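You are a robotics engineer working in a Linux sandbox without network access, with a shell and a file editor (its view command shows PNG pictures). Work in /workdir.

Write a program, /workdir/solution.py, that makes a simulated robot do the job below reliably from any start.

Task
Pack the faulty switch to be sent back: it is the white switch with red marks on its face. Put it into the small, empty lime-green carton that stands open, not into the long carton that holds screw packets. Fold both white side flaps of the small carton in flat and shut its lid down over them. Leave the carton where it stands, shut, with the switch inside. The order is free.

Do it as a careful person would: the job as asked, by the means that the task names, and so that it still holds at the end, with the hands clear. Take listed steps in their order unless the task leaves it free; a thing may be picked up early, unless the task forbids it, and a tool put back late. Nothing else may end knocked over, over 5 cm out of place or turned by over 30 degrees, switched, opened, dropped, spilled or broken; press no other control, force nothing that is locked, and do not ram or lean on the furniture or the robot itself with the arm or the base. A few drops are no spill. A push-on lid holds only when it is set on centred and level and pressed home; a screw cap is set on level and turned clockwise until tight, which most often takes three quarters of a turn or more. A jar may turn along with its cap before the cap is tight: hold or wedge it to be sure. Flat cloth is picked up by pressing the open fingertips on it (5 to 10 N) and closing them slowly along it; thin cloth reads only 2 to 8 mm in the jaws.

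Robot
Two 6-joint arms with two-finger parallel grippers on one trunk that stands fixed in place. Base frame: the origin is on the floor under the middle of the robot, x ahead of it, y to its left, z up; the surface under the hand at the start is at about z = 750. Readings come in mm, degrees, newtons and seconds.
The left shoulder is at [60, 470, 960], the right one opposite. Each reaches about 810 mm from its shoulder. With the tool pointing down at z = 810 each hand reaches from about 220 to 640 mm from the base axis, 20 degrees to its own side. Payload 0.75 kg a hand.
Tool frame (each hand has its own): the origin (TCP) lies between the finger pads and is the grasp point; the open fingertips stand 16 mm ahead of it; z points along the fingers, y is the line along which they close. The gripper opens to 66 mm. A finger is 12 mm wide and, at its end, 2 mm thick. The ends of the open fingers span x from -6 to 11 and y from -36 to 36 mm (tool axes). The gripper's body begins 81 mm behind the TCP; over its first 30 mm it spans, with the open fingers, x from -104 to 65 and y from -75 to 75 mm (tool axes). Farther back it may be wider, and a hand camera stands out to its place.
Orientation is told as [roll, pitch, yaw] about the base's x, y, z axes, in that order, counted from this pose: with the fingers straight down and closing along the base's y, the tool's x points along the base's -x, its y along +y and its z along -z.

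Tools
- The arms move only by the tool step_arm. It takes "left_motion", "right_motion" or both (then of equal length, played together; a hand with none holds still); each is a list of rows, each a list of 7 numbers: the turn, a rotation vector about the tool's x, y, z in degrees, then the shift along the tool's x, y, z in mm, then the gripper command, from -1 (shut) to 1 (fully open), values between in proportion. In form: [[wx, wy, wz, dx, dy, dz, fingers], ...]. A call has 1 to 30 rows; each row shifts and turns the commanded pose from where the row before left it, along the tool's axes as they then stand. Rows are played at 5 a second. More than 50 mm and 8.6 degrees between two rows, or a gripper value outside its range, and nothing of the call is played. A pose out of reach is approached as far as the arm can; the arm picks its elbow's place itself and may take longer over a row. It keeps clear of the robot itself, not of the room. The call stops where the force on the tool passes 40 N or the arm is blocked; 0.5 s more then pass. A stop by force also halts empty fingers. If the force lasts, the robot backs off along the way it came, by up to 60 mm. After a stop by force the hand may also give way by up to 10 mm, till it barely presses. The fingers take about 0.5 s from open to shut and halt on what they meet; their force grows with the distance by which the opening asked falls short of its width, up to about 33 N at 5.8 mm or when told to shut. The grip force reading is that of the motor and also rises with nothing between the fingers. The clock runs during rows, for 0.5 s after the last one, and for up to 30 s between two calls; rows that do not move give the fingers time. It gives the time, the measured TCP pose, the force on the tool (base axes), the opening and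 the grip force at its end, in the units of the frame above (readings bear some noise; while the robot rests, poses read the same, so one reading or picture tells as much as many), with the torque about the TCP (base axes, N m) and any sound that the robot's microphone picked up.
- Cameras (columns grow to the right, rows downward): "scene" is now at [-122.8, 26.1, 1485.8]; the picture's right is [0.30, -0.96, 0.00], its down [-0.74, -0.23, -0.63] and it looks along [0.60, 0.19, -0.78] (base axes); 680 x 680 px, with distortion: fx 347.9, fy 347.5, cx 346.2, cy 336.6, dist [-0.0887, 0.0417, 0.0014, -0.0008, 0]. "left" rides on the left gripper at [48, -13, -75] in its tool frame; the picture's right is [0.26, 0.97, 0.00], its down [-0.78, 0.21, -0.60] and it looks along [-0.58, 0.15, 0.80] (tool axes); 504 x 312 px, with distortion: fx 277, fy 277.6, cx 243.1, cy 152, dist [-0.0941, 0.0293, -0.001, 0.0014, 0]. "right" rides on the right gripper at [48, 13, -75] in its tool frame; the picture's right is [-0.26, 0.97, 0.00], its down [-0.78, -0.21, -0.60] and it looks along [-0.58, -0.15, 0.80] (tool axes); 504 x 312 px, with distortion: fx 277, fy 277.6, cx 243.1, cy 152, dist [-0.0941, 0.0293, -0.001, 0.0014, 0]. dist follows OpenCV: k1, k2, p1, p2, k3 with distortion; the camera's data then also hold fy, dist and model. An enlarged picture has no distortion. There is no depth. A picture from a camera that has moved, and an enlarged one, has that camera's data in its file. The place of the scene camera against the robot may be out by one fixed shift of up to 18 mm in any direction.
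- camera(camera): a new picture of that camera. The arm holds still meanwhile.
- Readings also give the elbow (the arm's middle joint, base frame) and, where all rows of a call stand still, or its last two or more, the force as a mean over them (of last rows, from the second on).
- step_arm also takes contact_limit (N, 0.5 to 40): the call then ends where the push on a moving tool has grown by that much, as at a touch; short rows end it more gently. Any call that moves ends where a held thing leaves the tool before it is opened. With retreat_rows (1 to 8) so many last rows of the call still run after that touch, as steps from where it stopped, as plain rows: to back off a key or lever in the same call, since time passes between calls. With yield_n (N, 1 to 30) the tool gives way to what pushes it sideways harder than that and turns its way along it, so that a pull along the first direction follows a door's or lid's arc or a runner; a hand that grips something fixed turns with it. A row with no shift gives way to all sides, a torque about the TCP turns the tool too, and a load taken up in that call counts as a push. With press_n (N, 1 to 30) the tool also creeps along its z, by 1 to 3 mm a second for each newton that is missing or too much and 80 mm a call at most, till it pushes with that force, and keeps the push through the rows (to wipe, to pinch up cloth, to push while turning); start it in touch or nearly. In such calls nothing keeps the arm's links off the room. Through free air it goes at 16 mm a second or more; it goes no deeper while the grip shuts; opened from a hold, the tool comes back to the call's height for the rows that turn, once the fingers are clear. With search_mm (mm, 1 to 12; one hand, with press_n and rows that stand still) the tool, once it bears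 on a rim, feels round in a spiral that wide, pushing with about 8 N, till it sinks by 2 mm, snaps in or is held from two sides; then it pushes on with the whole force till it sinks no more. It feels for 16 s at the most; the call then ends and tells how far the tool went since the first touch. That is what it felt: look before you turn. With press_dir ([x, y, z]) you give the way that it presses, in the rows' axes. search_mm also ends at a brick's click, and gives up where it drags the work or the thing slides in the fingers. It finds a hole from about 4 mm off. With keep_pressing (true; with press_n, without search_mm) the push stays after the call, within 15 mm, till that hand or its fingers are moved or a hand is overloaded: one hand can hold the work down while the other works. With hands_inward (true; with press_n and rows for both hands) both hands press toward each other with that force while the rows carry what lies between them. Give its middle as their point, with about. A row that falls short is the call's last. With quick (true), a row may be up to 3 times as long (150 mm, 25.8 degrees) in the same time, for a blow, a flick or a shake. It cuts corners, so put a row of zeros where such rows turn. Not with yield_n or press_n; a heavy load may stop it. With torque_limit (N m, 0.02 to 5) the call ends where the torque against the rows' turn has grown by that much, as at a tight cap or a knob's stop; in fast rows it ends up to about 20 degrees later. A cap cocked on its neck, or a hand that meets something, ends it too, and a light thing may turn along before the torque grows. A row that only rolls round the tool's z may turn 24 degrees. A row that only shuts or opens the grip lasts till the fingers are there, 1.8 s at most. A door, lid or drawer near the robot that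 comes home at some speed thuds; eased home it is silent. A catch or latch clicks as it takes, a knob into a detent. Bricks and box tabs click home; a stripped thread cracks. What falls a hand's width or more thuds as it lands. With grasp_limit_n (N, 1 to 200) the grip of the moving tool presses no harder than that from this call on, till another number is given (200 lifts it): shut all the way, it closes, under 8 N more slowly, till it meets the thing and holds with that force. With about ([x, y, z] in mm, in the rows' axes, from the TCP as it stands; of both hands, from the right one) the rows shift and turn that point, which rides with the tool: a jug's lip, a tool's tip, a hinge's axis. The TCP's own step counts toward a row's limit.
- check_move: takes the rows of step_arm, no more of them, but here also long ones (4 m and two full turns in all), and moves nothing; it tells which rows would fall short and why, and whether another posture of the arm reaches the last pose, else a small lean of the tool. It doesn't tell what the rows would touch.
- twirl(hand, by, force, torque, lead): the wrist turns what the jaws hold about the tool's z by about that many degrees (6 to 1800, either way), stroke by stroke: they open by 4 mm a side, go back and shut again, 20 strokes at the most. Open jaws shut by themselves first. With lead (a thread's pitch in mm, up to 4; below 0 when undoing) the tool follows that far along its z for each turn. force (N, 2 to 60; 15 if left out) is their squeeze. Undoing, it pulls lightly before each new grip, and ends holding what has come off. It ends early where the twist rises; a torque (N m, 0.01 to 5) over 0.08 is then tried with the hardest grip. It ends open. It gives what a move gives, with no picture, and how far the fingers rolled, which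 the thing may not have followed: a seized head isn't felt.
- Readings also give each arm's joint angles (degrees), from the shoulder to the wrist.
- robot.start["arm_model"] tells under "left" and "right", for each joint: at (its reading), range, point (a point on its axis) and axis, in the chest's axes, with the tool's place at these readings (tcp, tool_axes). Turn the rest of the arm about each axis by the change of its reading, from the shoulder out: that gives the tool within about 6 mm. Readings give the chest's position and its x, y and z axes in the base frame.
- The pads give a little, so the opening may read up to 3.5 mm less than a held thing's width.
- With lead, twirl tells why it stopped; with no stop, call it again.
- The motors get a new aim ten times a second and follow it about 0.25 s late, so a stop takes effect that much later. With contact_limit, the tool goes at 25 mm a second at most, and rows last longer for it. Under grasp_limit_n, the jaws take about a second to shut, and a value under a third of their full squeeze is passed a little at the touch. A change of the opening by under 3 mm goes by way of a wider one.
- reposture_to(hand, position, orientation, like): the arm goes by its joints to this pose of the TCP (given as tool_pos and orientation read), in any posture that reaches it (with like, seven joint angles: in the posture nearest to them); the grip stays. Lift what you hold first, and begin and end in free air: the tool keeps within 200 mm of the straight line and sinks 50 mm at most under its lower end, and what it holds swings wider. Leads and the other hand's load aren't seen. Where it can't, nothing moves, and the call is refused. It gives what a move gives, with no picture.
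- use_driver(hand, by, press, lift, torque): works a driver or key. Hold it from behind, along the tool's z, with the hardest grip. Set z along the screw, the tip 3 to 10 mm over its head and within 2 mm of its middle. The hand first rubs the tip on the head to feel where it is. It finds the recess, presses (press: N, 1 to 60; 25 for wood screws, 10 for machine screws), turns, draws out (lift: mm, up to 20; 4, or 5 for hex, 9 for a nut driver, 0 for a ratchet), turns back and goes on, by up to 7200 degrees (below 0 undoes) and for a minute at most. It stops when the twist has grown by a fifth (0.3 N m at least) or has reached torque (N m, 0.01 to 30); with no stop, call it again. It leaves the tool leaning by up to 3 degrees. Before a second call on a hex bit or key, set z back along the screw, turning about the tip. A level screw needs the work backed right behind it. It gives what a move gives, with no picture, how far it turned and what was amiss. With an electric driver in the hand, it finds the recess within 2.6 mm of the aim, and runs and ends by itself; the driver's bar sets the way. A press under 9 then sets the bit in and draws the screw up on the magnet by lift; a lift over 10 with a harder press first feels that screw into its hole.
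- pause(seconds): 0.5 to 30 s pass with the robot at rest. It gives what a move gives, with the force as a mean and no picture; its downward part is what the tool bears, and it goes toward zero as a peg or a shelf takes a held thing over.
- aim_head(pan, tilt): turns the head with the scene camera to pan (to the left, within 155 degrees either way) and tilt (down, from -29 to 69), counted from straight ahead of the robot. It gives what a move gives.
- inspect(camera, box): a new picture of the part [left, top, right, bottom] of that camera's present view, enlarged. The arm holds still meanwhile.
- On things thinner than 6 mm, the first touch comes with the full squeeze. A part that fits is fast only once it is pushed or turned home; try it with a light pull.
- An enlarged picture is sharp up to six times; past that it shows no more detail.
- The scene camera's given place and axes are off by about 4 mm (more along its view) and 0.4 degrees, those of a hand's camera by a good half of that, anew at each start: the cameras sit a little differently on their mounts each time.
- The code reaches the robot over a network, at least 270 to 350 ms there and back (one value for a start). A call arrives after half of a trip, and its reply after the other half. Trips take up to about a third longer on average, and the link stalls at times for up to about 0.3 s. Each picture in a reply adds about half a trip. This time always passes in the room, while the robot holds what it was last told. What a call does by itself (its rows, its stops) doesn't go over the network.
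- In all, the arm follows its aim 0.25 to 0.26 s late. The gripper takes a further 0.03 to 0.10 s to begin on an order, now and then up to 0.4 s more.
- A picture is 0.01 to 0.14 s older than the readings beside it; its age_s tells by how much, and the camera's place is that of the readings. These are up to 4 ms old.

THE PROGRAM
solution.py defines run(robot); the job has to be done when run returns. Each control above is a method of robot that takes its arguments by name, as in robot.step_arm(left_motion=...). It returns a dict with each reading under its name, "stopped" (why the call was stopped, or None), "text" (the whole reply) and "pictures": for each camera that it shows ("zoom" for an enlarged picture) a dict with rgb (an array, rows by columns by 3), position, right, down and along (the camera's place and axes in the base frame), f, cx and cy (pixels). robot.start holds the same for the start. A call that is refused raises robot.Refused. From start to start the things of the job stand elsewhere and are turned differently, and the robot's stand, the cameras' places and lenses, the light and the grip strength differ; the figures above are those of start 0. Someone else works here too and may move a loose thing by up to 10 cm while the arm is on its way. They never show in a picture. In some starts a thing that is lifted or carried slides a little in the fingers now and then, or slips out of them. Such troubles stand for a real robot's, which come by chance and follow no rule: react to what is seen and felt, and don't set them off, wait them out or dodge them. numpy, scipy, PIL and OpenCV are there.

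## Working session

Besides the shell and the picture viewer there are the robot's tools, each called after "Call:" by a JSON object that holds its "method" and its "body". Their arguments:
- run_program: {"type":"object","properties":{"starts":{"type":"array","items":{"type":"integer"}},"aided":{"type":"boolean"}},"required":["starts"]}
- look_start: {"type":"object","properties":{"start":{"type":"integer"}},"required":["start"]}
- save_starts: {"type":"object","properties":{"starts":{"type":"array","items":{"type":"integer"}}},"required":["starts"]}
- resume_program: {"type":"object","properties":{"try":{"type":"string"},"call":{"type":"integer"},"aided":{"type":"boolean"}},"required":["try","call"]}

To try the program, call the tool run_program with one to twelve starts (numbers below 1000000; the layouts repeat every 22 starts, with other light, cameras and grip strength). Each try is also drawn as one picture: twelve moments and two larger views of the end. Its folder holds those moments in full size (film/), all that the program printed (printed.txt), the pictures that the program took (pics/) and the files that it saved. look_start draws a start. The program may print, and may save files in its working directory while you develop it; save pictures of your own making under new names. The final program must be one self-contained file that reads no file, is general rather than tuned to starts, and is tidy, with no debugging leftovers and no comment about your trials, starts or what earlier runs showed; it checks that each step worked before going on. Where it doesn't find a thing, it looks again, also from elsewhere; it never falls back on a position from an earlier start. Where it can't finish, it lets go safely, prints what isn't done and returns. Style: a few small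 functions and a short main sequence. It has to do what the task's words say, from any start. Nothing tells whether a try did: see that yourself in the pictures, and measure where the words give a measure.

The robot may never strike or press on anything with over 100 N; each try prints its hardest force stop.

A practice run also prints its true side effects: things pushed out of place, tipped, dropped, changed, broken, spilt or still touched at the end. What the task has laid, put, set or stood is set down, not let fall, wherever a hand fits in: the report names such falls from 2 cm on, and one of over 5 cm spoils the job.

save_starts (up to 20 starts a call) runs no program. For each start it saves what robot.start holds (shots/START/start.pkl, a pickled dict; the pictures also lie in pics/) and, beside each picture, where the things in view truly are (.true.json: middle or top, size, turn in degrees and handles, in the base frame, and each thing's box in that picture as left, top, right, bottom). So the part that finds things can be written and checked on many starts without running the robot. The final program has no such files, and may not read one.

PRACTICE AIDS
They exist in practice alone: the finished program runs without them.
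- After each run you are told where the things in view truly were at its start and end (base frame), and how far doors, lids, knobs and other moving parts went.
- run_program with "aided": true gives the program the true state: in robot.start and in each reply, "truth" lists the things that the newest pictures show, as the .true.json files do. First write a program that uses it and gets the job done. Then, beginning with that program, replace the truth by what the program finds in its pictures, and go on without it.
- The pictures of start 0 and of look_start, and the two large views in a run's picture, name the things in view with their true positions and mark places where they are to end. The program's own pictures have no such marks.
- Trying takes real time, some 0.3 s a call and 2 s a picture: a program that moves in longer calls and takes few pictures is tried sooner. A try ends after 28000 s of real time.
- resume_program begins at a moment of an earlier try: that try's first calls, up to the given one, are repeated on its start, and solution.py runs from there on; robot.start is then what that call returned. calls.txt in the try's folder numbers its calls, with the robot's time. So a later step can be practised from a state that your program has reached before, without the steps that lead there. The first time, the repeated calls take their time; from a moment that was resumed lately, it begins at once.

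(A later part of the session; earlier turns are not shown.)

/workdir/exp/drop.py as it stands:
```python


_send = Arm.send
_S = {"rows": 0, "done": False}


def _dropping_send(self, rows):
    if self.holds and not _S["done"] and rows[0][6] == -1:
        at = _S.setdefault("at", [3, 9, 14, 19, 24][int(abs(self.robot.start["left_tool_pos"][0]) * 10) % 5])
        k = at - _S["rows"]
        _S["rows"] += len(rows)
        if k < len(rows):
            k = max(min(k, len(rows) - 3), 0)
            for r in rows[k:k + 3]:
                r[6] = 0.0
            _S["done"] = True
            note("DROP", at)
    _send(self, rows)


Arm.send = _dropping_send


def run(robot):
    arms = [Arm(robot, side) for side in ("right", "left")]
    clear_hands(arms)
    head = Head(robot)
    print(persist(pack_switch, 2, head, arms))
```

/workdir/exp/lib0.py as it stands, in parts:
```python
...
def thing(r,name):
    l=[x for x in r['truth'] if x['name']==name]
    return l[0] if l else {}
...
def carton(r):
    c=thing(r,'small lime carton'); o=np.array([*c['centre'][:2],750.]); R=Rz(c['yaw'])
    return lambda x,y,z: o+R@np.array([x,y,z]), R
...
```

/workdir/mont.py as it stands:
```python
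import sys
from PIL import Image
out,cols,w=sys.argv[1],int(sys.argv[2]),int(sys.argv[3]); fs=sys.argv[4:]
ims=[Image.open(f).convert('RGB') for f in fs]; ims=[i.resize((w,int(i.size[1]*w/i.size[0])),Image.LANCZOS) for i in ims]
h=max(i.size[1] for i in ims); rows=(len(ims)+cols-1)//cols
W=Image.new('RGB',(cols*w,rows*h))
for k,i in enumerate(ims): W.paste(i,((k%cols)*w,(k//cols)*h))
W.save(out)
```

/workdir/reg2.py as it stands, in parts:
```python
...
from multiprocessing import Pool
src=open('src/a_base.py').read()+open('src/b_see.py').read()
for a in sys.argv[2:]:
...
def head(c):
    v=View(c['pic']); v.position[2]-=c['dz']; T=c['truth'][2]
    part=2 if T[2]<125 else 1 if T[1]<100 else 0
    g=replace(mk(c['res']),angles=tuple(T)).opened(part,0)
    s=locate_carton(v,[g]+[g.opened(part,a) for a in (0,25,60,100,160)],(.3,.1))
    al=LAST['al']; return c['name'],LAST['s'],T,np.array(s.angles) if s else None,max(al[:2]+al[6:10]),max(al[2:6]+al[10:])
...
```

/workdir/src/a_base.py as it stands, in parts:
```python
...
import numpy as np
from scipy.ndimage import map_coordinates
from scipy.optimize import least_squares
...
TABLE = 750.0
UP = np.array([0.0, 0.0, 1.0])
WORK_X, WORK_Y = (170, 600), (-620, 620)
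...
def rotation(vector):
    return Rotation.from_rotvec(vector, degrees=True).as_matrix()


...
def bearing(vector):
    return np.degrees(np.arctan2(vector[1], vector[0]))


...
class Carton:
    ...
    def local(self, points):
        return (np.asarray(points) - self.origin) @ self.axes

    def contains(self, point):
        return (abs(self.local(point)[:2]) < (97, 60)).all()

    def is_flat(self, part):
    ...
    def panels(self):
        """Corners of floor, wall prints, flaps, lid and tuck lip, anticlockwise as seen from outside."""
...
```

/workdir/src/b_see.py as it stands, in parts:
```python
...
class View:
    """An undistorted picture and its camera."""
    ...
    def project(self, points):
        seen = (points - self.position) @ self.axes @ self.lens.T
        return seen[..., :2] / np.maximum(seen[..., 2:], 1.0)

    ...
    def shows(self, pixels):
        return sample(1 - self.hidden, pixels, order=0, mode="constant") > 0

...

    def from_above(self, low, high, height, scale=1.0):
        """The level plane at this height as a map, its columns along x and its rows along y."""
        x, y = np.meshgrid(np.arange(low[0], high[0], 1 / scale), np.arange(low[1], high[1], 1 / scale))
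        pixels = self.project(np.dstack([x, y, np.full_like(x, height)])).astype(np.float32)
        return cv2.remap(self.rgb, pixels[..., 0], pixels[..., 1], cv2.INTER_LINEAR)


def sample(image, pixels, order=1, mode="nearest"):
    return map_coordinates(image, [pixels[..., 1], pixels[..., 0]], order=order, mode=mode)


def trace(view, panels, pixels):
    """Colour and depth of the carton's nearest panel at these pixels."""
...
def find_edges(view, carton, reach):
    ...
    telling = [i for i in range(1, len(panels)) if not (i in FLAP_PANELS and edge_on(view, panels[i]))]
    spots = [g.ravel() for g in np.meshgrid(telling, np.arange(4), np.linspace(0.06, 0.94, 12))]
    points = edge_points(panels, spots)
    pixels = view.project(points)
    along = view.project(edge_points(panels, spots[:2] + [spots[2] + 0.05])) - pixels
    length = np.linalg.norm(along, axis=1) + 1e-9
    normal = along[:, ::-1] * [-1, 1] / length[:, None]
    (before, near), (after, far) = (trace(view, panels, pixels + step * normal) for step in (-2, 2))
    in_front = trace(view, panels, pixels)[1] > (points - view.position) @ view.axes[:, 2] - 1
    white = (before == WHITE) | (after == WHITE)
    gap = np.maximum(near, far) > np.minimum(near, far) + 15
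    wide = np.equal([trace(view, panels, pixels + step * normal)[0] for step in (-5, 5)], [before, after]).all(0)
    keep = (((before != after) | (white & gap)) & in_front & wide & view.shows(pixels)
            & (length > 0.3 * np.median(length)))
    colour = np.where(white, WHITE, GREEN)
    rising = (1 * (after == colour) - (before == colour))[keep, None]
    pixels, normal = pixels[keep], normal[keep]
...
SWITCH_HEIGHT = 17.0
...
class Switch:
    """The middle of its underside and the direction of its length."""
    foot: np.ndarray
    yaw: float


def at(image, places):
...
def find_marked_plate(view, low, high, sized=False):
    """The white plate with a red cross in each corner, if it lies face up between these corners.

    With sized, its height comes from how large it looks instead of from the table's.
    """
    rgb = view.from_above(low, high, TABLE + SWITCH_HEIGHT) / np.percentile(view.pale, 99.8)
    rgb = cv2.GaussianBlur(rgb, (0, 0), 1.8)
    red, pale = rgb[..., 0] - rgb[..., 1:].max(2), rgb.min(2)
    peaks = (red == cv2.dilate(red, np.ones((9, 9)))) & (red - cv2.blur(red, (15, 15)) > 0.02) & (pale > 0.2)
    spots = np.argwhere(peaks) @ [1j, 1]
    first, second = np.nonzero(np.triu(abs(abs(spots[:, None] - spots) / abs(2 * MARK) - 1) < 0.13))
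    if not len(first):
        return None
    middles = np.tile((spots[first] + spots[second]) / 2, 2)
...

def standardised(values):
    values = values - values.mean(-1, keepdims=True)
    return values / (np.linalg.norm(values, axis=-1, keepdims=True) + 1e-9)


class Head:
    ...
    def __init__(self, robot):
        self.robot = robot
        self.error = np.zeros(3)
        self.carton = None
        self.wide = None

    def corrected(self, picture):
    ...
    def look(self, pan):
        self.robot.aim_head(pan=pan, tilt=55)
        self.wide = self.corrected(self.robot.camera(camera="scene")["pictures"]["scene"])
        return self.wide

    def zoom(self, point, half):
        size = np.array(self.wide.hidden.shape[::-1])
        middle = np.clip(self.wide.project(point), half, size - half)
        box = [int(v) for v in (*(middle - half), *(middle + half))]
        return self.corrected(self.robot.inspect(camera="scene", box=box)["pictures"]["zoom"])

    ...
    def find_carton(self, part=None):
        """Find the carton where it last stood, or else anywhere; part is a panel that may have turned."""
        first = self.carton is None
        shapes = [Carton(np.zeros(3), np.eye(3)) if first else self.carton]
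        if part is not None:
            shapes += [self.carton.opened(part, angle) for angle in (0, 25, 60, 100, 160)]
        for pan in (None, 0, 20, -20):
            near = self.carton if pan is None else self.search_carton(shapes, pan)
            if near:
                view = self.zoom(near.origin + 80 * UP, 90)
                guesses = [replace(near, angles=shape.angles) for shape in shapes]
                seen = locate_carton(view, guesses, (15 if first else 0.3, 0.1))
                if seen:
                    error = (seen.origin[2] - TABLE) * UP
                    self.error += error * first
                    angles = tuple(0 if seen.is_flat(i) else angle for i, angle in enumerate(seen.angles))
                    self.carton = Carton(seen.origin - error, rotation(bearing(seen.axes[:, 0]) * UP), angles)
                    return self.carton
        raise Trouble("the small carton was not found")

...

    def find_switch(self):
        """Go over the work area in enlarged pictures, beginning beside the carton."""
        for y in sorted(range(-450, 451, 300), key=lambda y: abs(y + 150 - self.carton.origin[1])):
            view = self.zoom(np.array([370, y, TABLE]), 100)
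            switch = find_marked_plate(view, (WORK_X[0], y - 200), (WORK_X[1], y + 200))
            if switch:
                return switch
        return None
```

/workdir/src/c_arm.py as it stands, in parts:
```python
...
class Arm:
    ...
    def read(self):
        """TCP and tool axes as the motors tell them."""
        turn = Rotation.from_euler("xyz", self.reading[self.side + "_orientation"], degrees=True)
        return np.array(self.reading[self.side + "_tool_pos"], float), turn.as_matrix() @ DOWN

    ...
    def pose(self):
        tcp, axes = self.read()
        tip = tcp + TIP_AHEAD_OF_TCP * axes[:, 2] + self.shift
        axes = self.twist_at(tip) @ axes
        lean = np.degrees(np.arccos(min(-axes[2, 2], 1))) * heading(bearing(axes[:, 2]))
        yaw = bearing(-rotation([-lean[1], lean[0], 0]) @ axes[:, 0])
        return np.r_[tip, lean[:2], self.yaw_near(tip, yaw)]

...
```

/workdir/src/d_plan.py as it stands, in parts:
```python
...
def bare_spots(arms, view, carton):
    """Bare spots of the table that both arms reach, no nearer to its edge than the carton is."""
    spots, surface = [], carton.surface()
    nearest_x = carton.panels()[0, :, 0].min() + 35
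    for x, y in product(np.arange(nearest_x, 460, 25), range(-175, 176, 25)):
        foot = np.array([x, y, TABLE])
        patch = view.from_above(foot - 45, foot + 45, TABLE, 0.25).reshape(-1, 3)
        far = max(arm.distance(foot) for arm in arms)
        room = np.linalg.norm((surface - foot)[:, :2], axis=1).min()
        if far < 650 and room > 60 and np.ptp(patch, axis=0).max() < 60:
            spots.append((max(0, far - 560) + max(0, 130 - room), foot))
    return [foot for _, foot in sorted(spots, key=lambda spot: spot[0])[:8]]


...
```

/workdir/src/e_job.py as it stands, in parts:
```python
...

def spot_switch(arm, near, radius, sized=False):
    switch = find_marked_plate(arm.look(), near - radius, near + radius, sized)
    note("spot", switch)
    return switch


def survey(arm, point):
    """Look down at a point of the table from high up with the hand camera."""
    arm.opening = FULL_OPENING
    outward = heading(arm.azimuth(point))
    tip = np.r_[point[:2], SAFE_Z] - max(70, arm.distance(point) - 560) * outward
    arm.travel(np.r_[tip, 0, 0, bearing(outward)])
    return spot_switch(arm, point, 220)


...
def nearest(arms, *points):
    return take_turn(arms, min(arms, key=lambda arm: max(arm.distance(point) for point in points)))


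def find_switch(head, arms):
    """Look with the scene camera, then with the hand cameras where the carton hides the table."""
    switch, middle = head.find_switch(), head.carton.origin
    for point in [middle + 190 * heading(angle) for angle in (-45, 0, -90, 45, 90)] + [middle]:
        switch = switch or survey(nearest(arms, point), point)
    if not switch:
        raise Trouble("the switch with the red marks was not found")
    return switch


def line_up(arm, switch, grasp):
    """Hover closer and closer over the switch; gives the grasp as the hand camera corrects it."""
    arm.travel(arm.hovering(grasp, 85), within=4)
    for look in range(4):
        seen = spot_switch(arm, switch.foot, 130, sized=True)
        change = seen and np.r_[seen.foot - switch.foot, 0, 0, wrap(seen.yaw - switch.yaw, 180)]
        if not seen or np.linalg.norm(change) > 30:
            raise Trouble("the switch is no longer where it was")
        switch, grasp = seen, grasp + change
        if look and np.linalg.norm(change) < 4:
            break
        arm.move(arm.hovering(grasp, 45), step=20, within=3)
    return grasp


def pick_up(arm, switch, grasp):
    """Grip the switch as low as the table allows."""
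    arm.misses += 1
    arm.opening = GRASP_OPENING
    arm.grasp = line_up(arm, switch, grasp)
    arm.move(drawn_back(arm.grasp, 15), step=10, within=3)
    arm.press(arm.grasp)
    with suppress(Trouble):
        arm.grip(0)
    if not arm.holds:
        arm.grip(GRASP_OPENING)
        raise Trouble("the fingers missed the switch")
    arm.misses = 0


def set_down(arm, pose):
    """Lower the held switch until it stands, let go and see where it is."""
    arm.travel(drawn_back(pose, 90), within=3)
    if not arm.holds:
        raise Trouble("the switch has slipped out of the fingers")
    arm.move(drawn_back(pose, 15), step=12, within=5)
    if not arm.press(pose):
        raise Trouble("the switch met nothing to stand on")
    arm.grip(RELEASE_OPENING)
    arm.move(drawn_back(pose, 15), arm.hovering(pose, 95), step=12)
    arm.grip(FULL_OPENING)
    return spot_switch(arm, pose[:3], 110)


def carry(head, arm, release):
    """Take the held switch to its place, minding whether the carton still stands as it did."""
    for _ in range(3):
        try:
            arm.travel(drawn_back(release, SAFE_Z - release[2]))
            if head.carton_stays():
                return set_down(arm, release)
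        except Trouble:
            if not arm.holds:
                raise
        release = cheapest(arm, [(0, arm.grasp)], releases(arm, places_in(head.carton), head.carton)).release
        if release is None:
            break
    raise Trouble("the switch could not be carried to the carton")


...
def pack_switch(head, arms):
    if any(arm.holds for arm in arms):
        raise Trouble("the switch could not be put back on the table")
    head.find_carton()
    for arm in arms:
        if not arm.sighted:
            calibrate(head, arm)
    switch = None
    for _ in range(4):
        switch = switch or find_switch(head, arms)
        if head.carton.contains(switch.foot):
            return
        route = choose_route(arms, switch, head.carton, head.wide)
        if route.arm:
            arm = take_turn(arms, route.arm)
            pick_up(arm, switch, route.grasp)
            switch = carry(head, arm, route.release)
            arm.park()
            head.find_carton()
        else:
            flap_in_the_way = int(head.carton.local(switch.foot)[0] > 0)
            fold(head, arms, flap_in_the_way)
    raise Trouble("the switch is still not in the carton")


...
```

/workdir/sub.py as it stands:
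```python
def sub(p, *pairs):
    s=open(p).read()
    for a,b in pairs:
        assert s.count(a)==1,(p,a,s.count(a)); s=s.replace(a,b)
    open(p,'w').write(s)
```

```bash
cd /workdir; cp -r src src_v4; cat > /tmp/p.py <<'EOF'
from sub import sub
sub('src/a_base.py',
('''    def contains(self, point):
        return (abs(self.local(point)[:2]) < (97, 60)).all()
''','''    def contains(self, points):
        return (abs(self.local(points)[..., :2]) < (97, 60)).all(-1)
'''))
sub('src/b_see.py',
('''    def from_above(self, low, high, height, scale=1.0):
        """The level plane at this height as a map, its columns along x and its rows along y."""
        x, y = np.meshgrid(np.arange(low[0], high[0], 1 / scale), np.arange(low[1], high[1], 1 / scale))
        pixels = self.project(np.dstack([x, y, np.full_like(x, height)])).astype(np.float32)
        return cv2.remap(self.rgb, pixels[..., 0], pixels[..., 1], cv2.INTER_LINEAR)
''','''    def depth(self, points):
        return (points - self.position) @ self.axes[:, 2]

    def mapped(self, image, grid):
        """What an image of this view shows at a grid of points."""
        return cv2.remap(image, self.project(grid).astype(np.float32), None, cv2.INTER_LINEAR)


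def level_grid(low, high, height):
    """Points a millimetre apart between two corners, the columns along x and the rows along y."""
    x, y = np.meshgrid(np.arange(low[0], high[0], 1.0), np.arange(low[1], high[1], 1.0))
    return np.dstack([x, y, np.full_like(x, height)])
'''),
('trace(view, panels, pixels)[1] > (points - view.position) @ view.axes[:, 2] - 1','trace(view, panels, pixels)[1] > view.depth(points) - 1'),
('rgb = view.from_above(low, high, TABLE + SWITCH_HEIGHT) / np.percentile(view.pale, 99.8)','rgb = view.mapped(view.rgb, level_grid(low, high, TABLE + SWITCH_HEIGHT)) / np.percentile(view.pale, 99.8)'),
('''def standardised(values):''','''def find_fallen_switch(view, low, high, carton, earlier):
    """The switch any way up: dark spots on the carton's floor, or a white block that the earlier view lacks."""
    grid = level_grid(low, high, TABLE + SWITCH_HEIGHT / 2)
    pixels, pale = view.project(grid), view.mapped(view.pale, grid)
    depth = trace(view, carton.panels(), pixels.reshape(-1, 2))[1].reshape(pale.shape)
    floor = binary_erosion(carton.contains(grid) & (depth > view.depth(grid)) & view.shows(pixels), iterations=8)
    spots = floor & (pale < 0.7 * grey_closing(pale, 9))
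    note("fallen", spots.sum())
    if spots.sum() > 25:
        return Switch(np.r_[grid[spots].mean(0)[:2], TABLE], 0, face_up=False)
    white, before = (seen.mapped(seen.colours, grid)[..., 0] > 0.3 for seen in (view, earlier))
    white = binary_opening(binary_closing(white & np.isinf(depth), iterations=4), iterations=4)
    blobs, count = label(white)
    for blob in (blobs == i + 1 for i in range(count)):
        corners = cv2.boxPoints(cv2.minAreaRect(np.float32(grid[blob][:, :2])))
        across, along = sorted(np.diff(corners[:3], axis=0), key=np.linalg.norm)
        note("blob", corners.mean(0), np.linalg.norm(along), np.linalg.norm(across), before[blob].mean(), blob.sum())
        if 48 < np.linalg.norm(along) < 72 and 17 < np.linalg.norm(across) < 42 and before[blob].mean() < 0.3:
            return Switch(np.r_[corners.mean(0), TABLE], bearing(along), face_up=False)
    return None


def standardised(values):'''),
('''    foot: np.ndarray
    yaw: float
''','''    foot: np.ndarray
    yaw: float
    face_up: bool = True
'''))
sub('src/a_base.py',('from scipy.ndimage import map_coordinates','from scipy.ndimage import binary_closing, binary_erosion, binary_opening, grey_closing, label, map_coordinates'))
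sub('src/d_plan.py',('view.from_above(foot - 45, foot + 45, TABLE, 0.25).reshape(-1, 3)','view.mapped(view.rgb, level_grid(foot - 45, foot + 45, TABLE)).reshape(-1, 3)'))
EOF
python3 /tmp/p.py
cat > t12.py <<'EOF'
import sys,re,json,glob
from PIL import Image
exec(open('src/a_base.py').read()+open('src/b_see.py').read()+open('src/c_arm.py').read())
np.set_printoptions(precision=0,suppress=True,linewidth=200)
N=[]
def note(*a): N.append(a)
num=lambda s:[float(x) for x in re.findall(r'-?\d+\.?\d*',s)]
def load(p):
    pic=json.load(open(p[:-3]+'json')); pic['rgb']=np.array(Image.open(p).convert('RGB')); return View(pic)
for d in sys.argv[1:]:
    L=open(d+'/log.txt').read().splitlines()
    f=[re.match(r'fit (\d+) (\S+) \[(.*?)\] (\S+)',l) for l in L if l.startswith('fit 2 ')][0]
    o=num(f.group(3)); dz=o[2]-750; c=Carton(np.r_[o[:2],750],rotation(float(f.group(4))*UP))
    cal={}
    for l in L:
        m=re.match(r'sight (\w+) \[.*?\] \[(.*?)\] \[(.*?)\]',l)
        if m and m.group(1) not in cal: cal[m.group(1)]=(np.array(num(m.group(2))),np.array(num(m.group(3))))
    P=sorted(glob.glob(d+'/pics/*.png')); e=load([p for p in P if 'scene' in p][1]); e.position[2]-=dz
    print('==',d,c.origin)
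    for p in P[4:]:
        v=load(p)
        if 'zoom' in p or 'scene' in p: v.position[2]-=dz
        else:
            side='left' if 'left' in p else 'right'; sh,tw=cal[side]; S=np.array([60,470 if side=='left' else -470,960])
            tip=v.position+v.axes@[0,-10,100]
            sw=rotation((bearing(tip-S)-bearing(c.origin-S))*UP); T=sw@rotation(tw)@sw.T
            v.position=tip+sh+T@(v.position-tip); v.axes=T@v.axes
            v.hidden=cv2.dilate(cv2.morphologyEx((v.rgb.max(2)<28).astype(np.uint8),cv2.MORPH_OPEN,np.ones((9,9))),np.ones((5,5)))
        N.clear(); s=find_fallen_switch(v,(170,-620),(600,620),c,e)
        bl=[n[1:] for n in N if n[0]=='blob' and 35<n[2]<90 and n[4]<0.5]
        print(p.split('/')[-1][:-4],N[0][1],(s.foot[:2],round(s.yaw)) if s else '',*[np.r_[b[0],b[1],b[2],100*b[3],b[4]] for b in bl])
EOF
python3 t12.py runs/019_start7 runs/019_start28 runs/019_start0 runs/019_start8
```

```text
== runs/019_start7 [332. -28. 750.]
006_zoom 0 
009_right 0  [464. 410.  37.  26.   0. 530.]
012_zoom 0 
014_left 0 
018_zoom 0 
019_zoom 0 
022_right 0 
024_right 0 
044_zoom 0  [ 447.  -88.   47.   33.    8. 1453.]
051_zoom 0  [ 448.  -88.   47.   33.    8. 1465.]
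052_zoom 0  [ 448.  -88.   47.   33.    8. 1479.]
053_zoom 0 
054_zoom 0  [ 448.  -88.   47.   34.    8. 1469.]
055_zoom 0 
058_right 0 
060_right 0  [397. 160.  69.   9.  17. 566.]
063_right 0 
067_left 0 
069_left 0  [ 588. -357.   44.   13.   48.  473.] [ 472. -192.   68.   13.   15.  729.]
073_right 0 (array([445., -83.], dtype=float32), -49) [ 445.  -83.   60.   35.   27. 1804.]
== runs/019_start28 [288. 104. 750.]
006_zoom 0 
009_right 0 
012_zoom 0 
014_left 0  [ 588. -410.   40.   13.    5.  422.]
017_zoom 0 
018_zoom 0 
019_zoom 0 
020_zoom 0 
021_zoom 0 
024_right 0 
027_right 0 
031_right 0 
046_zoom 238 (array([278.,  76.]), 0)
054_zoom 243 (array([278.,  76.]), 0)
055_zoom 232 (array([278.,  76.]), 0)
056_zoom 205 (array([277.,  77.]), 0)
057_zoom 0 
058_zoom 0 
061_right 270 (array([285.,  76.]), 0)
065_left 0 
069_right 39 (array([283.,  75.]), 0)
073_left 0 
075_left 0 
077_left 128 (array([269.,  85.]), 0)
== runs/019_start0 [384. 222. 750.]
006_zoom 0 
009_right 0 
012_zoom 0 
014_left 0 
017_zoom 0 
018_zoom 0 
019_zoom 0 
024_left 0  [189. -41.  41.  21.   0. 740.]
030_left 0 (array([ 323., -110.], dtype=float32), -27) [ 323. -110.   50.   34.    1. 1099.]
049_zoom 254 (array([380., 166.]), 0)
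055_zoom 248 (array([381., 166.]), 0)
056_zoom 204 (array([382., 166.]), 0)
== runs/019_start8 [377. 127. 750.]
006_zoom 0 
009_right 0 
012_zoom 0 
014_left 0  [ 310. -230.   75.   12.    0.  647.]
017_zoom 0 
018_zoom 0 
021_right 0 
024_right 0 
044_zoom 0 (array([309.,  47.], dtype=float32), -13) [ 309.   47.   60.   28.    0. 1600.]
050_zoom 0 (array([309.,  47.], dtype=float32), -13) [ 309.   47.   60.   28.    0. 1600.]
051_zoom 0 (array([309.,  47.], dtype=float32), -12) [ 309.   47.   60.   28.    0. 1619.]
052_zoom 0 (array([309.,  47.], dtype=float32), -13) [ 309.   47.   60.   28.    0. 1604.]
056_right 0 
061_zoom 0 (array([309.,  47.], dtype=float32), -12) [ 309.   47.   60.   28.    0. 1596.]
084_zoom 0 (array([309.,  47.], dtype=float32), -12) [ 309.   47.   60.   28.    0. 1604.]
085_zoom 1 (array([309.,  47.], dtype=float32), -13) [ 309.   47.   60.   28.    0. 1607.]
087_zoom 0 (array([309.,  47.], dtype=float32), -13) [ 309.   47.   60.   28.    0. 1607.]
089_zoom 3 (array([309.,  47.], dtype=float32), -12) [ 309.   47.   60.   28.    0. 1606.]
```

```bash
cd /workdir; a=runs/019_start0/pics; python3 mont.py /tmp/m.png 3 500 $a/024_left.png $a/030_left.png runs/019_start7/pics/073_right.png; grep "^sight" runs/019_start0/log.txt
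```

```text
sight right [0. 0. 0.] [-9.9  4.7  5.7] [ 0.6  1.3 -1.5]
sight left [0. 0. 0.] [-12.4   1.5   0.5] [-0.5  0.5 -2. ]
```

View /tmp/m.png

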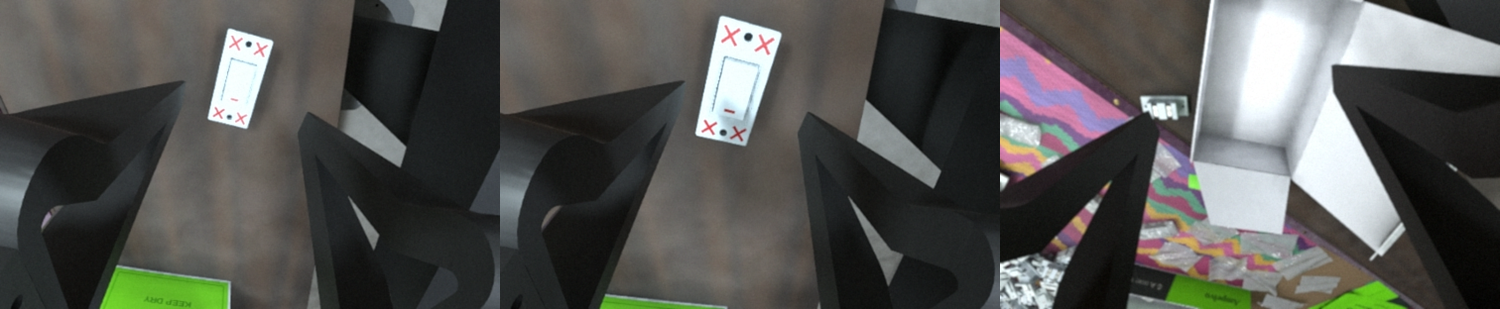

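```bash
cd /workdir; cat > /tmp/p.py <<'EOF'
from sub import sub
s=open('src/b_see.py').read()
a=s.index('def find_fallen_switch'); b=s.index('def standardised')
s=s[:a]+'''def find_fallen_switch(view, low, high, carton, earlier):
    """The switch any way up: dark spots on the carton's floor, or a white block that the earlier view lacks."""
    grid = level_grid(low, high, TABLE + SWITCH_HEIGHT / 2)
    pixels, pale = view.project(grid), view.mapped(view.pale, grid)
    depth = trace(view, carton.panels(), pixels.reshape(-1, 2))[1].reshape(pale.shape)
    floor = carton.contains(grid) & (depth > view.depth(grid)) & view.shows(pixels)
    spots = ndimage.binary_erosion(floor, iterations=8) & (pale < 0.7 * ndimage.grey_closing(pale, 9))
    note("fallen", spots.sum())
    if spots.sum() > 40:
        return Switch(np.r_[grid[spots].mean(0)[:2], TABLE], 0, face_up=False)
    white, white_before = (seen.mapped(seen.colours, grid)[..., 0] > 0.3 for seen in (view, earlier))
    white &= np.isinf(depth) & (pale > 1.6 * ndimage.grey_opening(pale, 45))
    blobs, count = ndimage.label(ndimage.binary_opening(ndimage.binary_closing(white, iterations=4), iterations=4))
    for blob in (blobs == i + 1 for i in range(count)):
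        corners = cv2.boxPoints(cv2.minAreaRect(np.float32(grid[blob][:, :2])))
        across, along = sorted(np.diff(corners[:3], axis=0), key=np.linalg.norm)
        note("blob", corners.mean(0), np.linalg.norm(along), np.linalg.norm(across), white_before[blob].mean(), blob.sum())
        if 45 < np.linalg.norm(along) < 72 and 17 < np.linalg.norm(across) < 42 and white_before[blob].mean() < 0.4:
            return Switch(np.r_[corners.mean(0), TABLE], bearing(along), face_up=False)
    return None


'''+s[b:]
open('src/b_see.py','w').write(s)
sub('src/a_base.py',('from scipy.ndimage import binary_closing, binary_erosion, binary_opening, grey_closing, label, map_coordinates','from scipy import ndimage'))
sub('src/b_see.py',('return map_coordinates(','return ndimage.map_coordinates('))
EOF
python3 /tmp/p.py; python3 t12.py runs/019_start7 runs/019_start28 runs/019_start0 runs/019_start3 runs/019_start36 | grep -v " 0 $"; python3 t12.py runs/018_start* | grep -v " 0 $" | cut -c1-150 | awk '/^==/{n=0} {if (n++<7) print}'
```

```text
== runs/019_start7 [332. -28. 750.]
044_zoom 0  [ 449.  -90.   42.   33.    2. 1313.]
051_zoom 0  [ 450.  -90.   42.   33.    2. 1320.]
052_zoom 0  [ 449.  -90.   42.   33.    2. 1329.]
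054_zoom 0  [ 450.  -90.   42.   34.    2. 1320.]
060_right 0  [403. 170.  45.   9.   0. 381.]
063_right 0  [ 445.  -79.   61.   44.   36. 2405.]
073_right 0 (array([445., -83.], dtype=float32), -49) [ 445.  -83.   60.   35.   27. 1804.]
== runs/019_start28 [288. 104. 750.]
046_zoom 238 (array([278.,  76.]), 0)
054_zoom 243 (array([278.,  76.]), 0)
055_zoom 232 (array([278.,  76.]), 0)
056_zoom 205 (array([277.,  77.]), 0)
061_right 270 (array([285.,  76.]), 0)
069_right 39 
075_left 0  [546. 354.  48.  25.  49. 788.]
077_left 128 (array([269.,  85.]), 0)
== runs/019_start0 [384. 222. 750.]
024_left 0  [419. -81.  43.  24.   0. 625.] [189. -41.  41.  21.   0. 740.]
030_left 0 (array([ 323., -110.], dtype=float32), -29) [ 323. -110.   49.   34.    1. 1080.]
049_zoom 254 (array([380., 166.]), 0)
055_zoom 248 (array([381., 166.]), 0)
056_zoom 204 (array([382., 166.]), 0)
== runs/019_start3 [365.  45. 750.]
021_right 0 (array([ 245., -162.], dtype=float32), -45) [ 245. -162.   45.   21.    0.  712.]
025_right 0  [ 533. -253.   39.   22.   33.  617.] [ 521.  -71.   59.   50.   43. 1819.] [265. -56.  49.  12.   0. 519.]
054_zoom 0 (array([ 360., -216.], dtype=float32), 72) [ 360. -216.   60.   36.   35. 1952.]
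059_right 0 (array([ 358., -212.], dtype=float32), 73) [ 358. -212.   63.   30.   19. 1861.]
064_right 0 (array([ 358., -211.], dtype=float32), 73) [ 358. -211.   64.   30.   18. 1905.]
105_right 214 (array([367.,  39.]), 0)
109_zoom 201 (array([368.,  44.]), 0)
== runs/019_start36 [370. 253. 750.]
013_left 2 
047_zoom 0 (array([344., -53.], dtype=float32), 65) [ 344.  -53.   60.   34.    0. 1848.]
049_zoom 0 (array([344., -53.], dtype=float32), 65) [ 344.  -53.   60.   35.    0. 1919.]
055_left 0 (array([ 225., -179.], dtype=float32), 52) [ 225. -179.   59.   31.    0. 1171.]
060_left 0 (array([ 225., -181.], dtype=float32), 52) [ 225. -181.   56.   27.    0. 1072.]
093_left 359 (array([370., 250.]), 0)
096_zoom 172 (array([375., 254.]), 0)
== runs/018_start68 [ 356. -115.  750.]
009_right 5 
020_right 0  [ 288. -431.   42.   25.    0.  680.]
022_right 0  [ 192. -612.   36.    8.    0.  293.] [ 194. -506.   37.   16.    0.  488.]
054_right 255 (array([357., -97.]), 0)
060_zoom 302 (array([ 361., -108.]), 0)
061_zoom 304 (array([ 361., -108.]), 0)
== runs/018_start71 [314. -57. 750.]
056_right 248 (array([320., -63.]), 0)
060_zoom 340 (array([313., -53.]), 0)
061_zoom 343 (array([313., -54.]), 0)
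064_right 22 
087_zoom 346 (array([312., -55.]), 0)
088_zoom 343 (array([312., -55.]), 0)
== runs/018_start76 [354.  86. 750.]
009_right 31 
057_right 688 (array([345.,  82.]), 0)
061_zoom 255 (array([352.,  78.]), 0)
062_zoom 252 (array([352.,  78.]), 0)
065_left 7 
088_zoom 109 (array([354.,  64.]), 0)
== runs/018_start77 [ 305. -162.  750.]
009_right 4 
060_right 206 (array([ 302., -160.]), 0)
065_zoom 347 (array([ 305., -156.]), 0)
066_zoom 347 (array([ 305., -156.]), 0)
069_right 16  [476. 201.  36.  11.   0. 342.]
097_zoom 466 (array([ 310., -154.]), 0)
== runs/018_start81 [323.   7. 750.]
023_right 5 
060_right 380 (array([333.,  19.]), 0)
064_zoom 210 (array([323.,  13.]), 0)
065_zoom 213 (array([323.,  13.]), 0)
094_zoom 515 (array([323.,   5.]), 0)
095_zoom 515 (array([323.,   5.]), 0)
== runs/018_start83 [316. -42. 750.]
057_right 427 (array([309., -38.]), 0)
062_zoom 271 (array([314., -38.]), 0)
063_zoom 267 (array([314., -38.]), 0)
066_left 46 (array([293., -36.]), 0)
089_zoom 266 (array([314., -39.]), 0)
090_zoom 265 (array([314., -39.]), 0)
```

```bash
cd /workdir; cat > /tmp/p.py <<'EOF'
from sub import sub
s=open('src/b_see.py').read()
a=s.index('def find_fallen_switch'); b=s.index('def standardised')
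s=s[:a]+'''def find_fallen_switch(view, low, high, carton, earlier):
    """The switch any way up: dark spots on the carton's floor, or a white block that the earlier view lacks."""
    grid = level_grid(low, high, TABLE + SWITCH_HEIGHT / 2)
    pixels, pale = view.project(grid), view.mapped(view.pale, grid)
    depth = trace(view, carton.panels(), pixels.reshape(-1, 2))[1].reshape(pale.shape)
    floor = carton.contains(grid) & (depth > view.depth(grid)) & view.shows(pixels)
    spots = ndimage.binary_erosion(floor, iterations=8) & (pale < 0.7 * ndimage.grey_closing(pale, 9))
    note("fallen", spots.sum())
    if spots.sum() > 70:
        return Switch(np.r_[grid[spots].mean(0)[:2], TABLE], 0)
    white, white_before = (seen.mapped(seen.colours, grid)[..., 0] > 0.3 for seen in (view, earlier))
    white &= np.isinf(depth) & (pale > 1.6 * ndimage.grey_opening(pale, 45))
    blobs = ndimage.label(ndimage.binary_opening(ndimage.binary_closing(white, iterations=4), iterations=4))[0]
    for number in set(blobs[pale > 0.75 * np.percentile(view.pale, 99.8)]) - {0}:
        blob = blobs == number
        corners = cv2.boxPoints(cv2.minAreaRect(np.float32(grid[blob][:, :2])))
        sides = np.diff(corners[:3], axis=0)
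        width, length = sorted(np.linalg.norm(sides, axis=1))
        note("blob", corners.mean(0), length, width, white_before[blob].mean(), blob.sum())
        if 45 < length < 72 and 17 < width < 42 and white_before[blob].mean() < 0.4:
            return Switch(np.r_[corners.mean(0), TABLE], bearing(max(sides, key=np.linalg.norm)))
    return None


'''+s[b:]
open('src/b_see.py','w').write(s)
sub('src/b_see.py',
('''    face_up: bool = True
''',''),
('''        self.wide = None
''','''        self.wide = self.before_lifting = None
'''),
('''                    self.error += error * first
''','''                    if first:
                        self.error = error
                        self.wide.position -= error
'''),
('''    def find_switch(self):
''','''    def spot_switch(self, view, near, radius, sized=False):
        """The switch near a point in any camera's view: by its marks or, once lifted, also as a fallen thing."""
        low, high = np.maximum(near[:2] - radius, WORK_AREA[0]), np.minimum(near[:2] + radius, WORK_AREA[1])
        switch = find_marked_plate(view, low, high, sized)
        if not switch and self.before_lifting:
            switch = find_fallen_switch(view, low, high, self.carton, self.before_lifting)
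        note("spot", switch)
        return switch

    def find_switch(self):
'''),
('''            view = self.zoom(np.array([370, y, TABLE]), 100)
            switch = find_marked_plate(view, (WORK_X[0], y - 200), (WORK_X[1], y + 200))
''','''            point = np.array([380, y, TABLE])
            switch = self.spot_switch(self.zoom(point, 100), point, 210)
'''))
sub('src/e_job.py',
('''def spot_switch(arm, near, radius, sized=False):
    switch = find_marked_plate(arm.look(), near - radius, near + radius, sized)
    note("spot", switch)
    return switch


def survey(arm, point):''','def survey(head, arm, point):'),
('return spot_switch(arm, point, 220)','return head.spot_switch(arm.look(), point, 220)'),
('survey(nearest(arms, point), point)','survey(head, nearest(arms, point), point)'),
('def line_up(arm, switch, grasp)','def line_up(head, arm, switch, grasp)'),
('spot_switch(arm, switch.foot, 130, sized=True)','head.spot_switch(arm.look(), switch.foot, 90, sized=True)'),
('def pick_up(arm, switch, grasp)','def pick_up(head, arm, switch, grasp)'),
('line_up(arm, switch, grasp)\n    arm.move','line_up(head, arm, switch, grasp)\n    arm.move'),
('''    arm.misses = 0
''','''    arm.misses = 0
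    head.before_lifting = head.before_lifting or head.wide
'''),
('pick_up(arm, switch, route.grasp)','pick_up(head, arm, switch, route.grasp)'),
('''let go and see where it is."""''','''and let go."""'''),
('''    return spot_switch(arm, pose[:3], 110)
''',''),
('''                return set_down(arm, release)
''','''                set_down(arm, release)
                return head.spot_switch(arm.look(), release, 110)
'''),
('"""Take the held switch to its place, minding whether the carton still stands as it did."""','"""Take the held switch to its place, minding that the carton stays, and see where it then lies."""'))
EOF
python3 /tmp/p.py; grep -n "WORK_" src/*.py; grep -n "Lower the held" src/e_job.py
```

```text
src/a_base.py:21:WORK_X, WORK_Y = (170, 600), (-620, 620)
src/b_see.py:347:        low, high = np.maximum(near[:2] - radius, WORK_AREA[0]), np.minimum(near[:2] + radius, WORK_AREA[1])
66:    """Lower the held switch until it stands, and let go."""
```

```bash
cd /workdir; cat > /tmp/p.py <<'EOF'
from sub import sub
sub('src/a_base.py',('WORK_X, WORK_Y = (170, 600), (-620, 620)\n',''))
sub('src/b_see.py',
('''        low, high = np.maximum(near[:2] - radius, WORK_AREA[0]), np.minimum(near[:2] + radius, WORK_AREA[1])
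        switch = find_marked_plate(view, low, high, sized)
''','''        switch = find_marked_plate(view, near - radius, near + radius, sized)
'''),
('find_fallen_switch(view, low, high, self.carton, self.before_lifting)','find_fallen_switch(view, near - radius, near + radius, self.carton, self.before_lifting)'),
('np.array([380, y, TABLE])','np.array([385, y, TABLE])'),('point, 210)','point, 215)'))
sub('src/e_job.py',('until it stands, and let go','until it stands and let go'))
EOF
python3 /tmp/p.py; python3 t12.py runs/019_start7 runs/019_start28 runs/019_start0 runs/019_start3 runs/019_start36 | grep -v " 0 $"; ./build.sh exp/drop.py; python3 -m pyflakes solution.py 2>&1 | head
```

```text
== runs/019_start7 [332. -28. 750.]
044_zoom 0  [ 449.  -90.   42.   33.    2. 1313.]
051_zoom 0  [ 450.  -90.   42.   33.    2. 1320.]
052_zoom 0  [ 449.  -90.   42.   33.    2. 1329.]
054_zoom 0  [ 450.  -90.   42.   34.    2. 1320.]
060_right 0  [403. 170.  45.   9.   0. 381.]
063_right 0  [ 445.  -79.   61.   44.   36. 2405.]
073_right 0 (array([445., -83.], dtype=float32), -49) [ 445.  -83.   60.   35.   27. 1804.]
== runs/019_start28 [288. 104. 750.]
046_zoom 238 (array([278.,  76.]), 0)
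054_zoom 243 (array([278.,  76.]), 0)
055_zoom 232 (array([278.,  76.]), 0)
056_zoom 205 (array([277.,  77.]), 0)
061_right 270 (array([285.,  76.]), 0)
069_right 39 
075_left 0  [546. 354.  48.  25.  49. 788.]
077_left 128 (array([269.,  85.]), 0)
== runs/019_start0 [384. 222. 750.]
049_zoom 254 (array([380., 166.]), 0)
055_zoom 248 (array([381., 166.]), 0)
056_zoom 204 (array([382., 166.]), 0)
== runs/019_start3 [365.  45. 750.]
025_right 0  [ 533. -253.   39.   22.   33.  617.] [ 521.  -71.   59.   50.   43. 1819.]
054_zoom 0 (array([ 360., -216.], dtype=float32), 72) [ 360. -216.   60.   36.   35. 1952.]
059_right 0 (array([ 358., -212.], dtype=float32), 73) [ 358. -212.   63.   30.   19. 1861.]
064_right 0 (array([ 358., -211.], dtype=float32), 73) [ 358. -211.   64.   30.   18. 1905.]
105_right 214 (array([367.,  39.]), 0)
109_zoom 201 (array([368.,  44.]), 0)
== runs/019_start36 [370. 253. 750.]
013_left 2 
047_zoom 0 (array([344., -53.], dtype=float32), 65) [ 344.  -53.   60.   34.    0. 1848.]
049_zoom 0 (array([344., -53.], dtype=float32), 65) [ 344.  -53.   60.   35.    0. 1919.]
055_left 0 (array([337., -57.], dtype=float32), 65) [ 337.  -57.   64.   30.    0. 1917.]
060_left 0 (array([338., -56.], dtype=float32), 65) [ 338.  -56.   65.   30.    0. 1952.]
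093_left 359 (array([370., 250.]), 0)
096_zoom 172 (array([375., 254.]), 0)
python3.13: No module named pyflakes
```

Call:
{"method": "run_program", "body": {"starts": [7,28,41], "aided": true}}

```text
start 7: the program ran to its end; ended at 173 s after 84 calls; force stops 0; side effects: none; picture: runs/020_start7/film.png
truly, at the start (base frame, mm): red-crossed returned switch middle [401.0, -210.0, 758.0], turned -37.0 degrees; small lime carton middle [331.0, -34.0, 782.0], turned 32.0 degrees; small lime carton left flap middle [225.0, -91.0, 838.0], turned to 130.0 degrees (shut 0.0, open 175.0); small lime carton right flap middle [430.0, 35.0, 838.0], turned to 130.0 degrees (shut 0.0, open 175.0); small lime carton lid middle [275.0, 57.0, 870.0], turned to 130.2 degrees (shut 0.0, open 170.0); blue bottle cap middle [345.0, 177.0, 758.0], turned -90.0 degrees; piano switch rocker middle [401.0, -210.0, 769.0], turned to 0.0 degrees (shut 0.0, open 10.0)
truly, at the end (base frame, mm): red-crossed returned switch middle [333.0, -38.0, 760.0], turned 122.0 degrees; small lime carton middle [331.0, -35.0, 782.0], turned 32.0 degrees; small lime carton left flap middle [225.0, -92.0, 838.0], turned to 130.1 degrees (shut 0.0, open 175.0); small lime carton right flap middle [429.0, 34.0, 838.0], turned to 130.1 degrees (shut 0.0, open 175.0); small lime carton lid middle [275.0, 56.0, 870.0], turned to 130.3 degrees (shut 0.0, open 170.0); spare phone middle [314.0, -518.0, 755.0], turned -82.0 degrees; blanking plate middle [454.0, -476.0, 768.0], turned 180.0 degrees; earbud case lid middle [399.0, -618.0, 774.0], turned to -0.0 degrees (shut 0.0, open 100.0); blanking plate middle [518.0, -465.0, 782.0], turned -97.0 degrees; earbud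 case middle [399.0, -617.0, 760.0], turned -42.0 degrees; green bottle cap middle [491.0, -538.0, 762.0], turned -90.0 degrees; blanking plate middle [503.0, -473.0, 766.0], turned 37.0 degrees; blanking plate middle [505.0, -500.0, 765.0], turned -180.0 degrees; fennel sachet middle [505.0, -539.0, 754.0], its own corners [[464.0, -504.0, 754.0], [464.0, -574.0, 754.0], [545.0, -574.0, 754.0], [545.0, -504.0, 754.0]], 100% lying open; blanking plate middle [542.0, -461.0, 764.0], turned -97.0 degrees; blanking plate middle [576.0, -489.0, 774.0], turned 152.0 degrees
truly, parts that move: small lime carton left flap turns from 0 (shut) to 175 (open) degrees: 130 at the start, 130 to 130.1 on the way, 130.1 at the end; small lime carton right flap turns from 0 (shut) to 175 (open) degrees: 130 at the start, 130 to 130.1 on the way, 130.1 at the end; small lime carton lid turns from 0 (shut) to 170 (open) degrees: 130.2 at the start, 130.2 to 130.3 on the way, 130.3 at the end; piano switch rocker turns from 0 (shut) to 10 (open) degrees: 0 at the start, 0 to 0 on the way, 0 at the end; earbud case lid turns from 0 (shut) to 100 (open) degrees: -0 at the start, -0 to -0 on the way, -0 at the end; piano switch rocker turns from 0 (shut) to 10 (open) degrees: 0 at the start, 0 to 0 on the way, 0 at the end; piano switch rocker turns from 0 (shut) to 10 (open) degrees: 0 at the start, 0 to 0 on the way, 0 at the end; piano switch rocker turns from 0 (shut) to 10 (open) degrees: -0 at the start, -0 to -0 on the way, -0 at the end
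Setback: the switch has slipped out of the fingers
True

start 28: the program ran to its end; ended at 105 s after 43 calls; force stops 0; side effects: returned switch was dropped, not set down; picture: runs/020_start28/film.png
truly, at the start (base frame, mm): red-crossed returned switch middle [420.0, -26.0, 758.0], turned 83.0 degrees; small lime carton middle [284.0, 105.0, 782.0], turned -101.0 degrees; small lime carton left flap middle [313.0, 222.0, 838.0], turned to 130.0 degrees (shut 0.0, open 175.0); small lime carton right flap middle [268.0, -14.0, 838.0], turned to 130.0 degrees (shut 0.0, open 175.0); small lime carton lid middle [389.0, 85.0, 870.0], turned to 130.2 degrees (shut 0.0, open 170.0); piano switch rocker middle [420.0, -26.0, 769.0], turned to 0.0 degrees (shut 0.0, open 10.0); blue bottle cap middle [345.0, 411.0, 758.0], turned -90.0 degrees; green card scrap middle [510.0, -16.0, 753.0], its own corners [[481.0, 0.0, 753.0], [516.0, -48.0, 753.0], [539.0, -32.0, 752.0], [504.0, 16.0, 754.0]], 100% lying open; clear wrapper middle [549.0, 264.0, 756.0], its own corners [[491.0, 238.0, 756.0], [597.0, 223.0, 753.0], [607.0, 289.0, 760.0], [502.0, 307.0, 753.0]], 100% lying open; clear wrapper middle [534.0, -125.0, 754.0], its own corners [[563.0, -182.0, 752.0], [580.0, -83.0, 752.0], [510.0, -67.0, 755.0], [485.0, -163.0, 752.0]], 98% lying open; clear wrapper middle [583.0, 361.0, 757.0], its own corners [[528.0, 375.0, 755.0], [583.0, 305.0, 755.0], [638.0, 345.0, 762.0], [585.0, 415.0, 758.0]], 100% lying open; clear wrapper middle [554.0, 167.0, 755.0], its own corners [[495.0, 186.0, 753.0], [565.0, 104.0, 753.0], [614.0, 150.0, 755.0], [546.0, 228.0, 757.0]], 98% lying open; clear wrapper middle [598.0, 61.0, 755.0], its own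 corners [[552.0, 36.0, 752.0], [626.0, 18.0, 764.0], [645.0, 82.0, 752.0], [567.0, 105.0, 754.0]], 95% lying open; small brown card middle [635.0, 351.0, 753.0], its own corners [[488.0, 246.0, 753.0], [788.0, 255.0, 752.0], [781.0, 455.0, 752.0], [482.0, 446.0, 752.0]], 100% lying open; clear wrapper middle [660.0, 258.0, 756.0], its own corners [[646.0, 198.0, 755.0], [718.0, 253.0, 756.0], [672.0, 316.0, 767.0], [603.0, 268.0, 754.0]], 98% lying open; piano switch rocker middle [659.0, -16.0, 771.0], turned to 0.0 degrees (shut 0.0, open 10.0)
truly, at the end (base frame, mm): red-crossed returned switch middle [281.0, 70.0, 760.0], turned 4.0 degrees; small lime carton middle [284.0, 105.0, 782.0], turned -101.0 degrees; small lime carton left flap middle [313.0, 222.0, 838.0], turned to 130.0 degrees (shut 0.0, open 175.0); small lime carton right flap middle [268.0, -14.0, 838.0], turned to 130.0 degrees (shut 0.0, open 175.0); small lime carton lid middle [389.0, 85.0, 870.0], turned to 130.2 degrees (shut 0.0, open 170.0); blue bottle cap middle [345.0, 411.0, 758.0], turned -90.0 degrees; blanking plate middle [454.0, -526.0, 768.0], turned 180.0 degrees; spare phone middle [314.0, -568.0, 755.0], turned -82.0 degrees; blanking plate middle [518.0, -515.0, 782.0], turned -97.0 degrees; blanking plate middle [503.0, -523.0, 766.0], turned 37.0 degrees; blanking plate middle [506.0, -550.0, 765.0], turned -180.0 degrees; earbud case lid middle [399.0, -668.0, 774.0], turned to -0.0 degrees (shut 0.0, open 100.0); green bottle cap middle [491.0, -588.0, 762.0], turned -90.0 degrees; blanking plate middle [542.0, -511.0, 764.0], turned -96.0 degrees; earbud case middle [399.0, -666.0, 760.0], turned -42.0 degrees; fennel sachet middle [505.0, -589.0, 754.0], its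 own corners [[464.0, -554.0, 754.0], [464.0, -624.0, 754.0], [545.0, -624.0, 754.0], [545.0, -554.0, 754.0]], 100% lying open
truly, parts that move: small lime carton left flap turns from 0 (shut) to 175 (open) degrees: 130 at the start, 130 to 130 on the way, 130 at the end; small lime carton right flap turns from 0 (shut) to 175 (open) degrees: 130 at the start, 130 to 130 on the way, 130 at the end; small lime carton lid turns from 0 (shut) to 170 (open) degrees: 130.2 at the start, 130.2 to 130.2 on the way, 130.2 at the end; piano switch rocker turns from 0 (shut) to 10 (open) degrees: 0 at the start, 0 to 0 on the way, 0 at the end; piano switch rocker turns from 0 (shut) to 10 (open) degrees: 0 at the start, 0 to 0 on the way, 0 at the end; earbud case lid turns from 0 (shut) to 100 (open) degrees: -0 at the start, -0 to -0 on the way, -0 at the end; piano switch rocker turns from 0 (shut) to 10 (open) degrees: 0 at the start, 0 to 0 on the way, 0 at the end; red tester power switch turns from -7 (shut) to 7 (open) degrees: -7 at the start, -7 to -7 on the way, -7 at the end
Setback: the switch has slipped out of the fingers
True

start 41: the program ran to its end; ended at 107 s after 44 calls; force stops 0; side effects: returned switch was dropped, not set down; picture: runs/020_start41/film.png
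truly, at the start (base frame, mm): red-crossed returned switch middle [481.0, -346.0, 758.0], turned -141.0 degrees; small lime carton middle [358.0, -120.0, 782.0], turned 33.0 degrees; small lime carton left flap middle [254.0, -180.0, 838.0], turned to 130.0 degrees (shut 0.0, open 175.0); small lime carton right flap middle [454.0, -48.0, 838.0], turned to 130.0 degrees (shut 0.0, open 175.0); small lime carton lid middle [299.0, -31.0, 870.0], turned to 130.2 degrees (shut 0.0, open 170.0); piano switch rocker middle [481.0, -346.0, 769.0], turned to 0.0 degrees (shut 0.0, open 10.0); blanking plate middle [504.0, -526.0, 768.0], turned 180.0 degrees; blanking plate middle [568.0, -515.0, 782.0], turned -97.0 degrees; blanking plate middle [553.0, -523.0, 766.0], turned 37.0 degrees; blanking plate middle [592.0, -511.0, 764.0], turned -96.0 degrees; blanking plate middle [556.0, -550.0, 765.0], turned -180.0 degrees; spare phone middle [364.0, -568.0, 755.0], turned -82.0 degrees; blue bottle cap middle [395.0, 215.0, 758.0], turned -90.0 degrees; piano switch rocker middle [679.0, -327.0, 771.0], turned to 0.0 degrees (shut 0.0, open 10.0); green bottle cap middle [541.0, -588.0, 762.0], turned -90.0 degrees; blanking plate middle [626.0, -539.0, 774.0], turned 152.0 degrees
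truly, at the end (base frame, mm): red-crossed returned switch middle [409.0, -210.0, 758.0], turned 162.0 degrees; small lime carton middle [358.0, -120.0, 782.0], turned 33.0 degrees; small lime carton left flap middle [254.0, -180.0, 838.0], turned to 130.0 degrees (shut 0.0, open 175.0); small lime carton right flap middle [454.0, -48.0, 838.0], turned to 130.0 degrees (shut 0.0, open 175.0); small lime carton lid middle [299.0, -31.0, 870.0], turned to 130.2 degrees (shut 0.0, open 170.0); spare phone middle [364.0, -568.0, 755.0], turned -82.0 degrees; blanking plate middle [504.0, -526.0, 768.0], turned 180.0 degrees; blanking plate middle [568.0, -515.0, 782.0], turned -97.0 degrees; earbud case lid middle [449.0, -668.0, 774.0], turned to -0.0 degrees (shut 0.0, open 100.0); blanking plate middle [553.0, -523.0, 766.0], turned 37.0 degrees; blanking plate middle [556.0, -550.0, 765.0], turned -180.0 degrees; green bottle cap middle [541.0, -588.0, 762.0], turned -90.0 degrees; earbud case middle [449.0, -666.0, 760.0], turned -42.0 degrees; blanking plate middle [592.0, -511.0, 764.0], turned -96.0 degrees; fennel sachet middle [555.0, -589.0, 754.0], its own corners [[514.0, -554.0, 754.0], [514.0, -624.0, 754.0], [595.0, -624.0, 754.0], [595.0, -554.0, 754.0]], 100% lying open; blue bottle cap middle [395.0, 215.0, 758.0], turned -90.0 degrees
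truly, parts that move: small lime carton left flap turns from 0 (shut) to 175 (open) degrees: 130 at the start, 130 to 130 on the way, 130 at the end; small lime carton right flap turns from 0 (shut) to 175 (open) degrees: 130 at the start, 130 to 130 on the way, 130 at the end; small lime carton lid turns from 0 (shut) to 170 (open) degrees: 130.2 at the start, 130.2 to 130.2 on the way, 130.2 at the end; piano switch rocker turns from 0 (shut) to 10 (open) degrees: 0 at the start, 0 to 0 on the way, 0 at the end; piano switch rocker turns from 0 (shut) to 10 (open) degrees: 0 at the start, 0 to 0 on the way, 0 at the end; piano switch rocker turns from 0 (shut) to 10 (open) degrees: 0 at the start, 0 to 0 on the way, 0 at the end; earbud case lid turns from 0 (shut) to 100 (open) degrees: -0 at the start, -0 to -0 on the way, -0 at the end; red tester power switch turns from -7 (shut) to 7 (open) degrees: -7 at the start, -7 to -7 on the way, -7 at the end
Setback: the switch has slipped out of the fingers
Setback: the switch is no longer where it was
False
```

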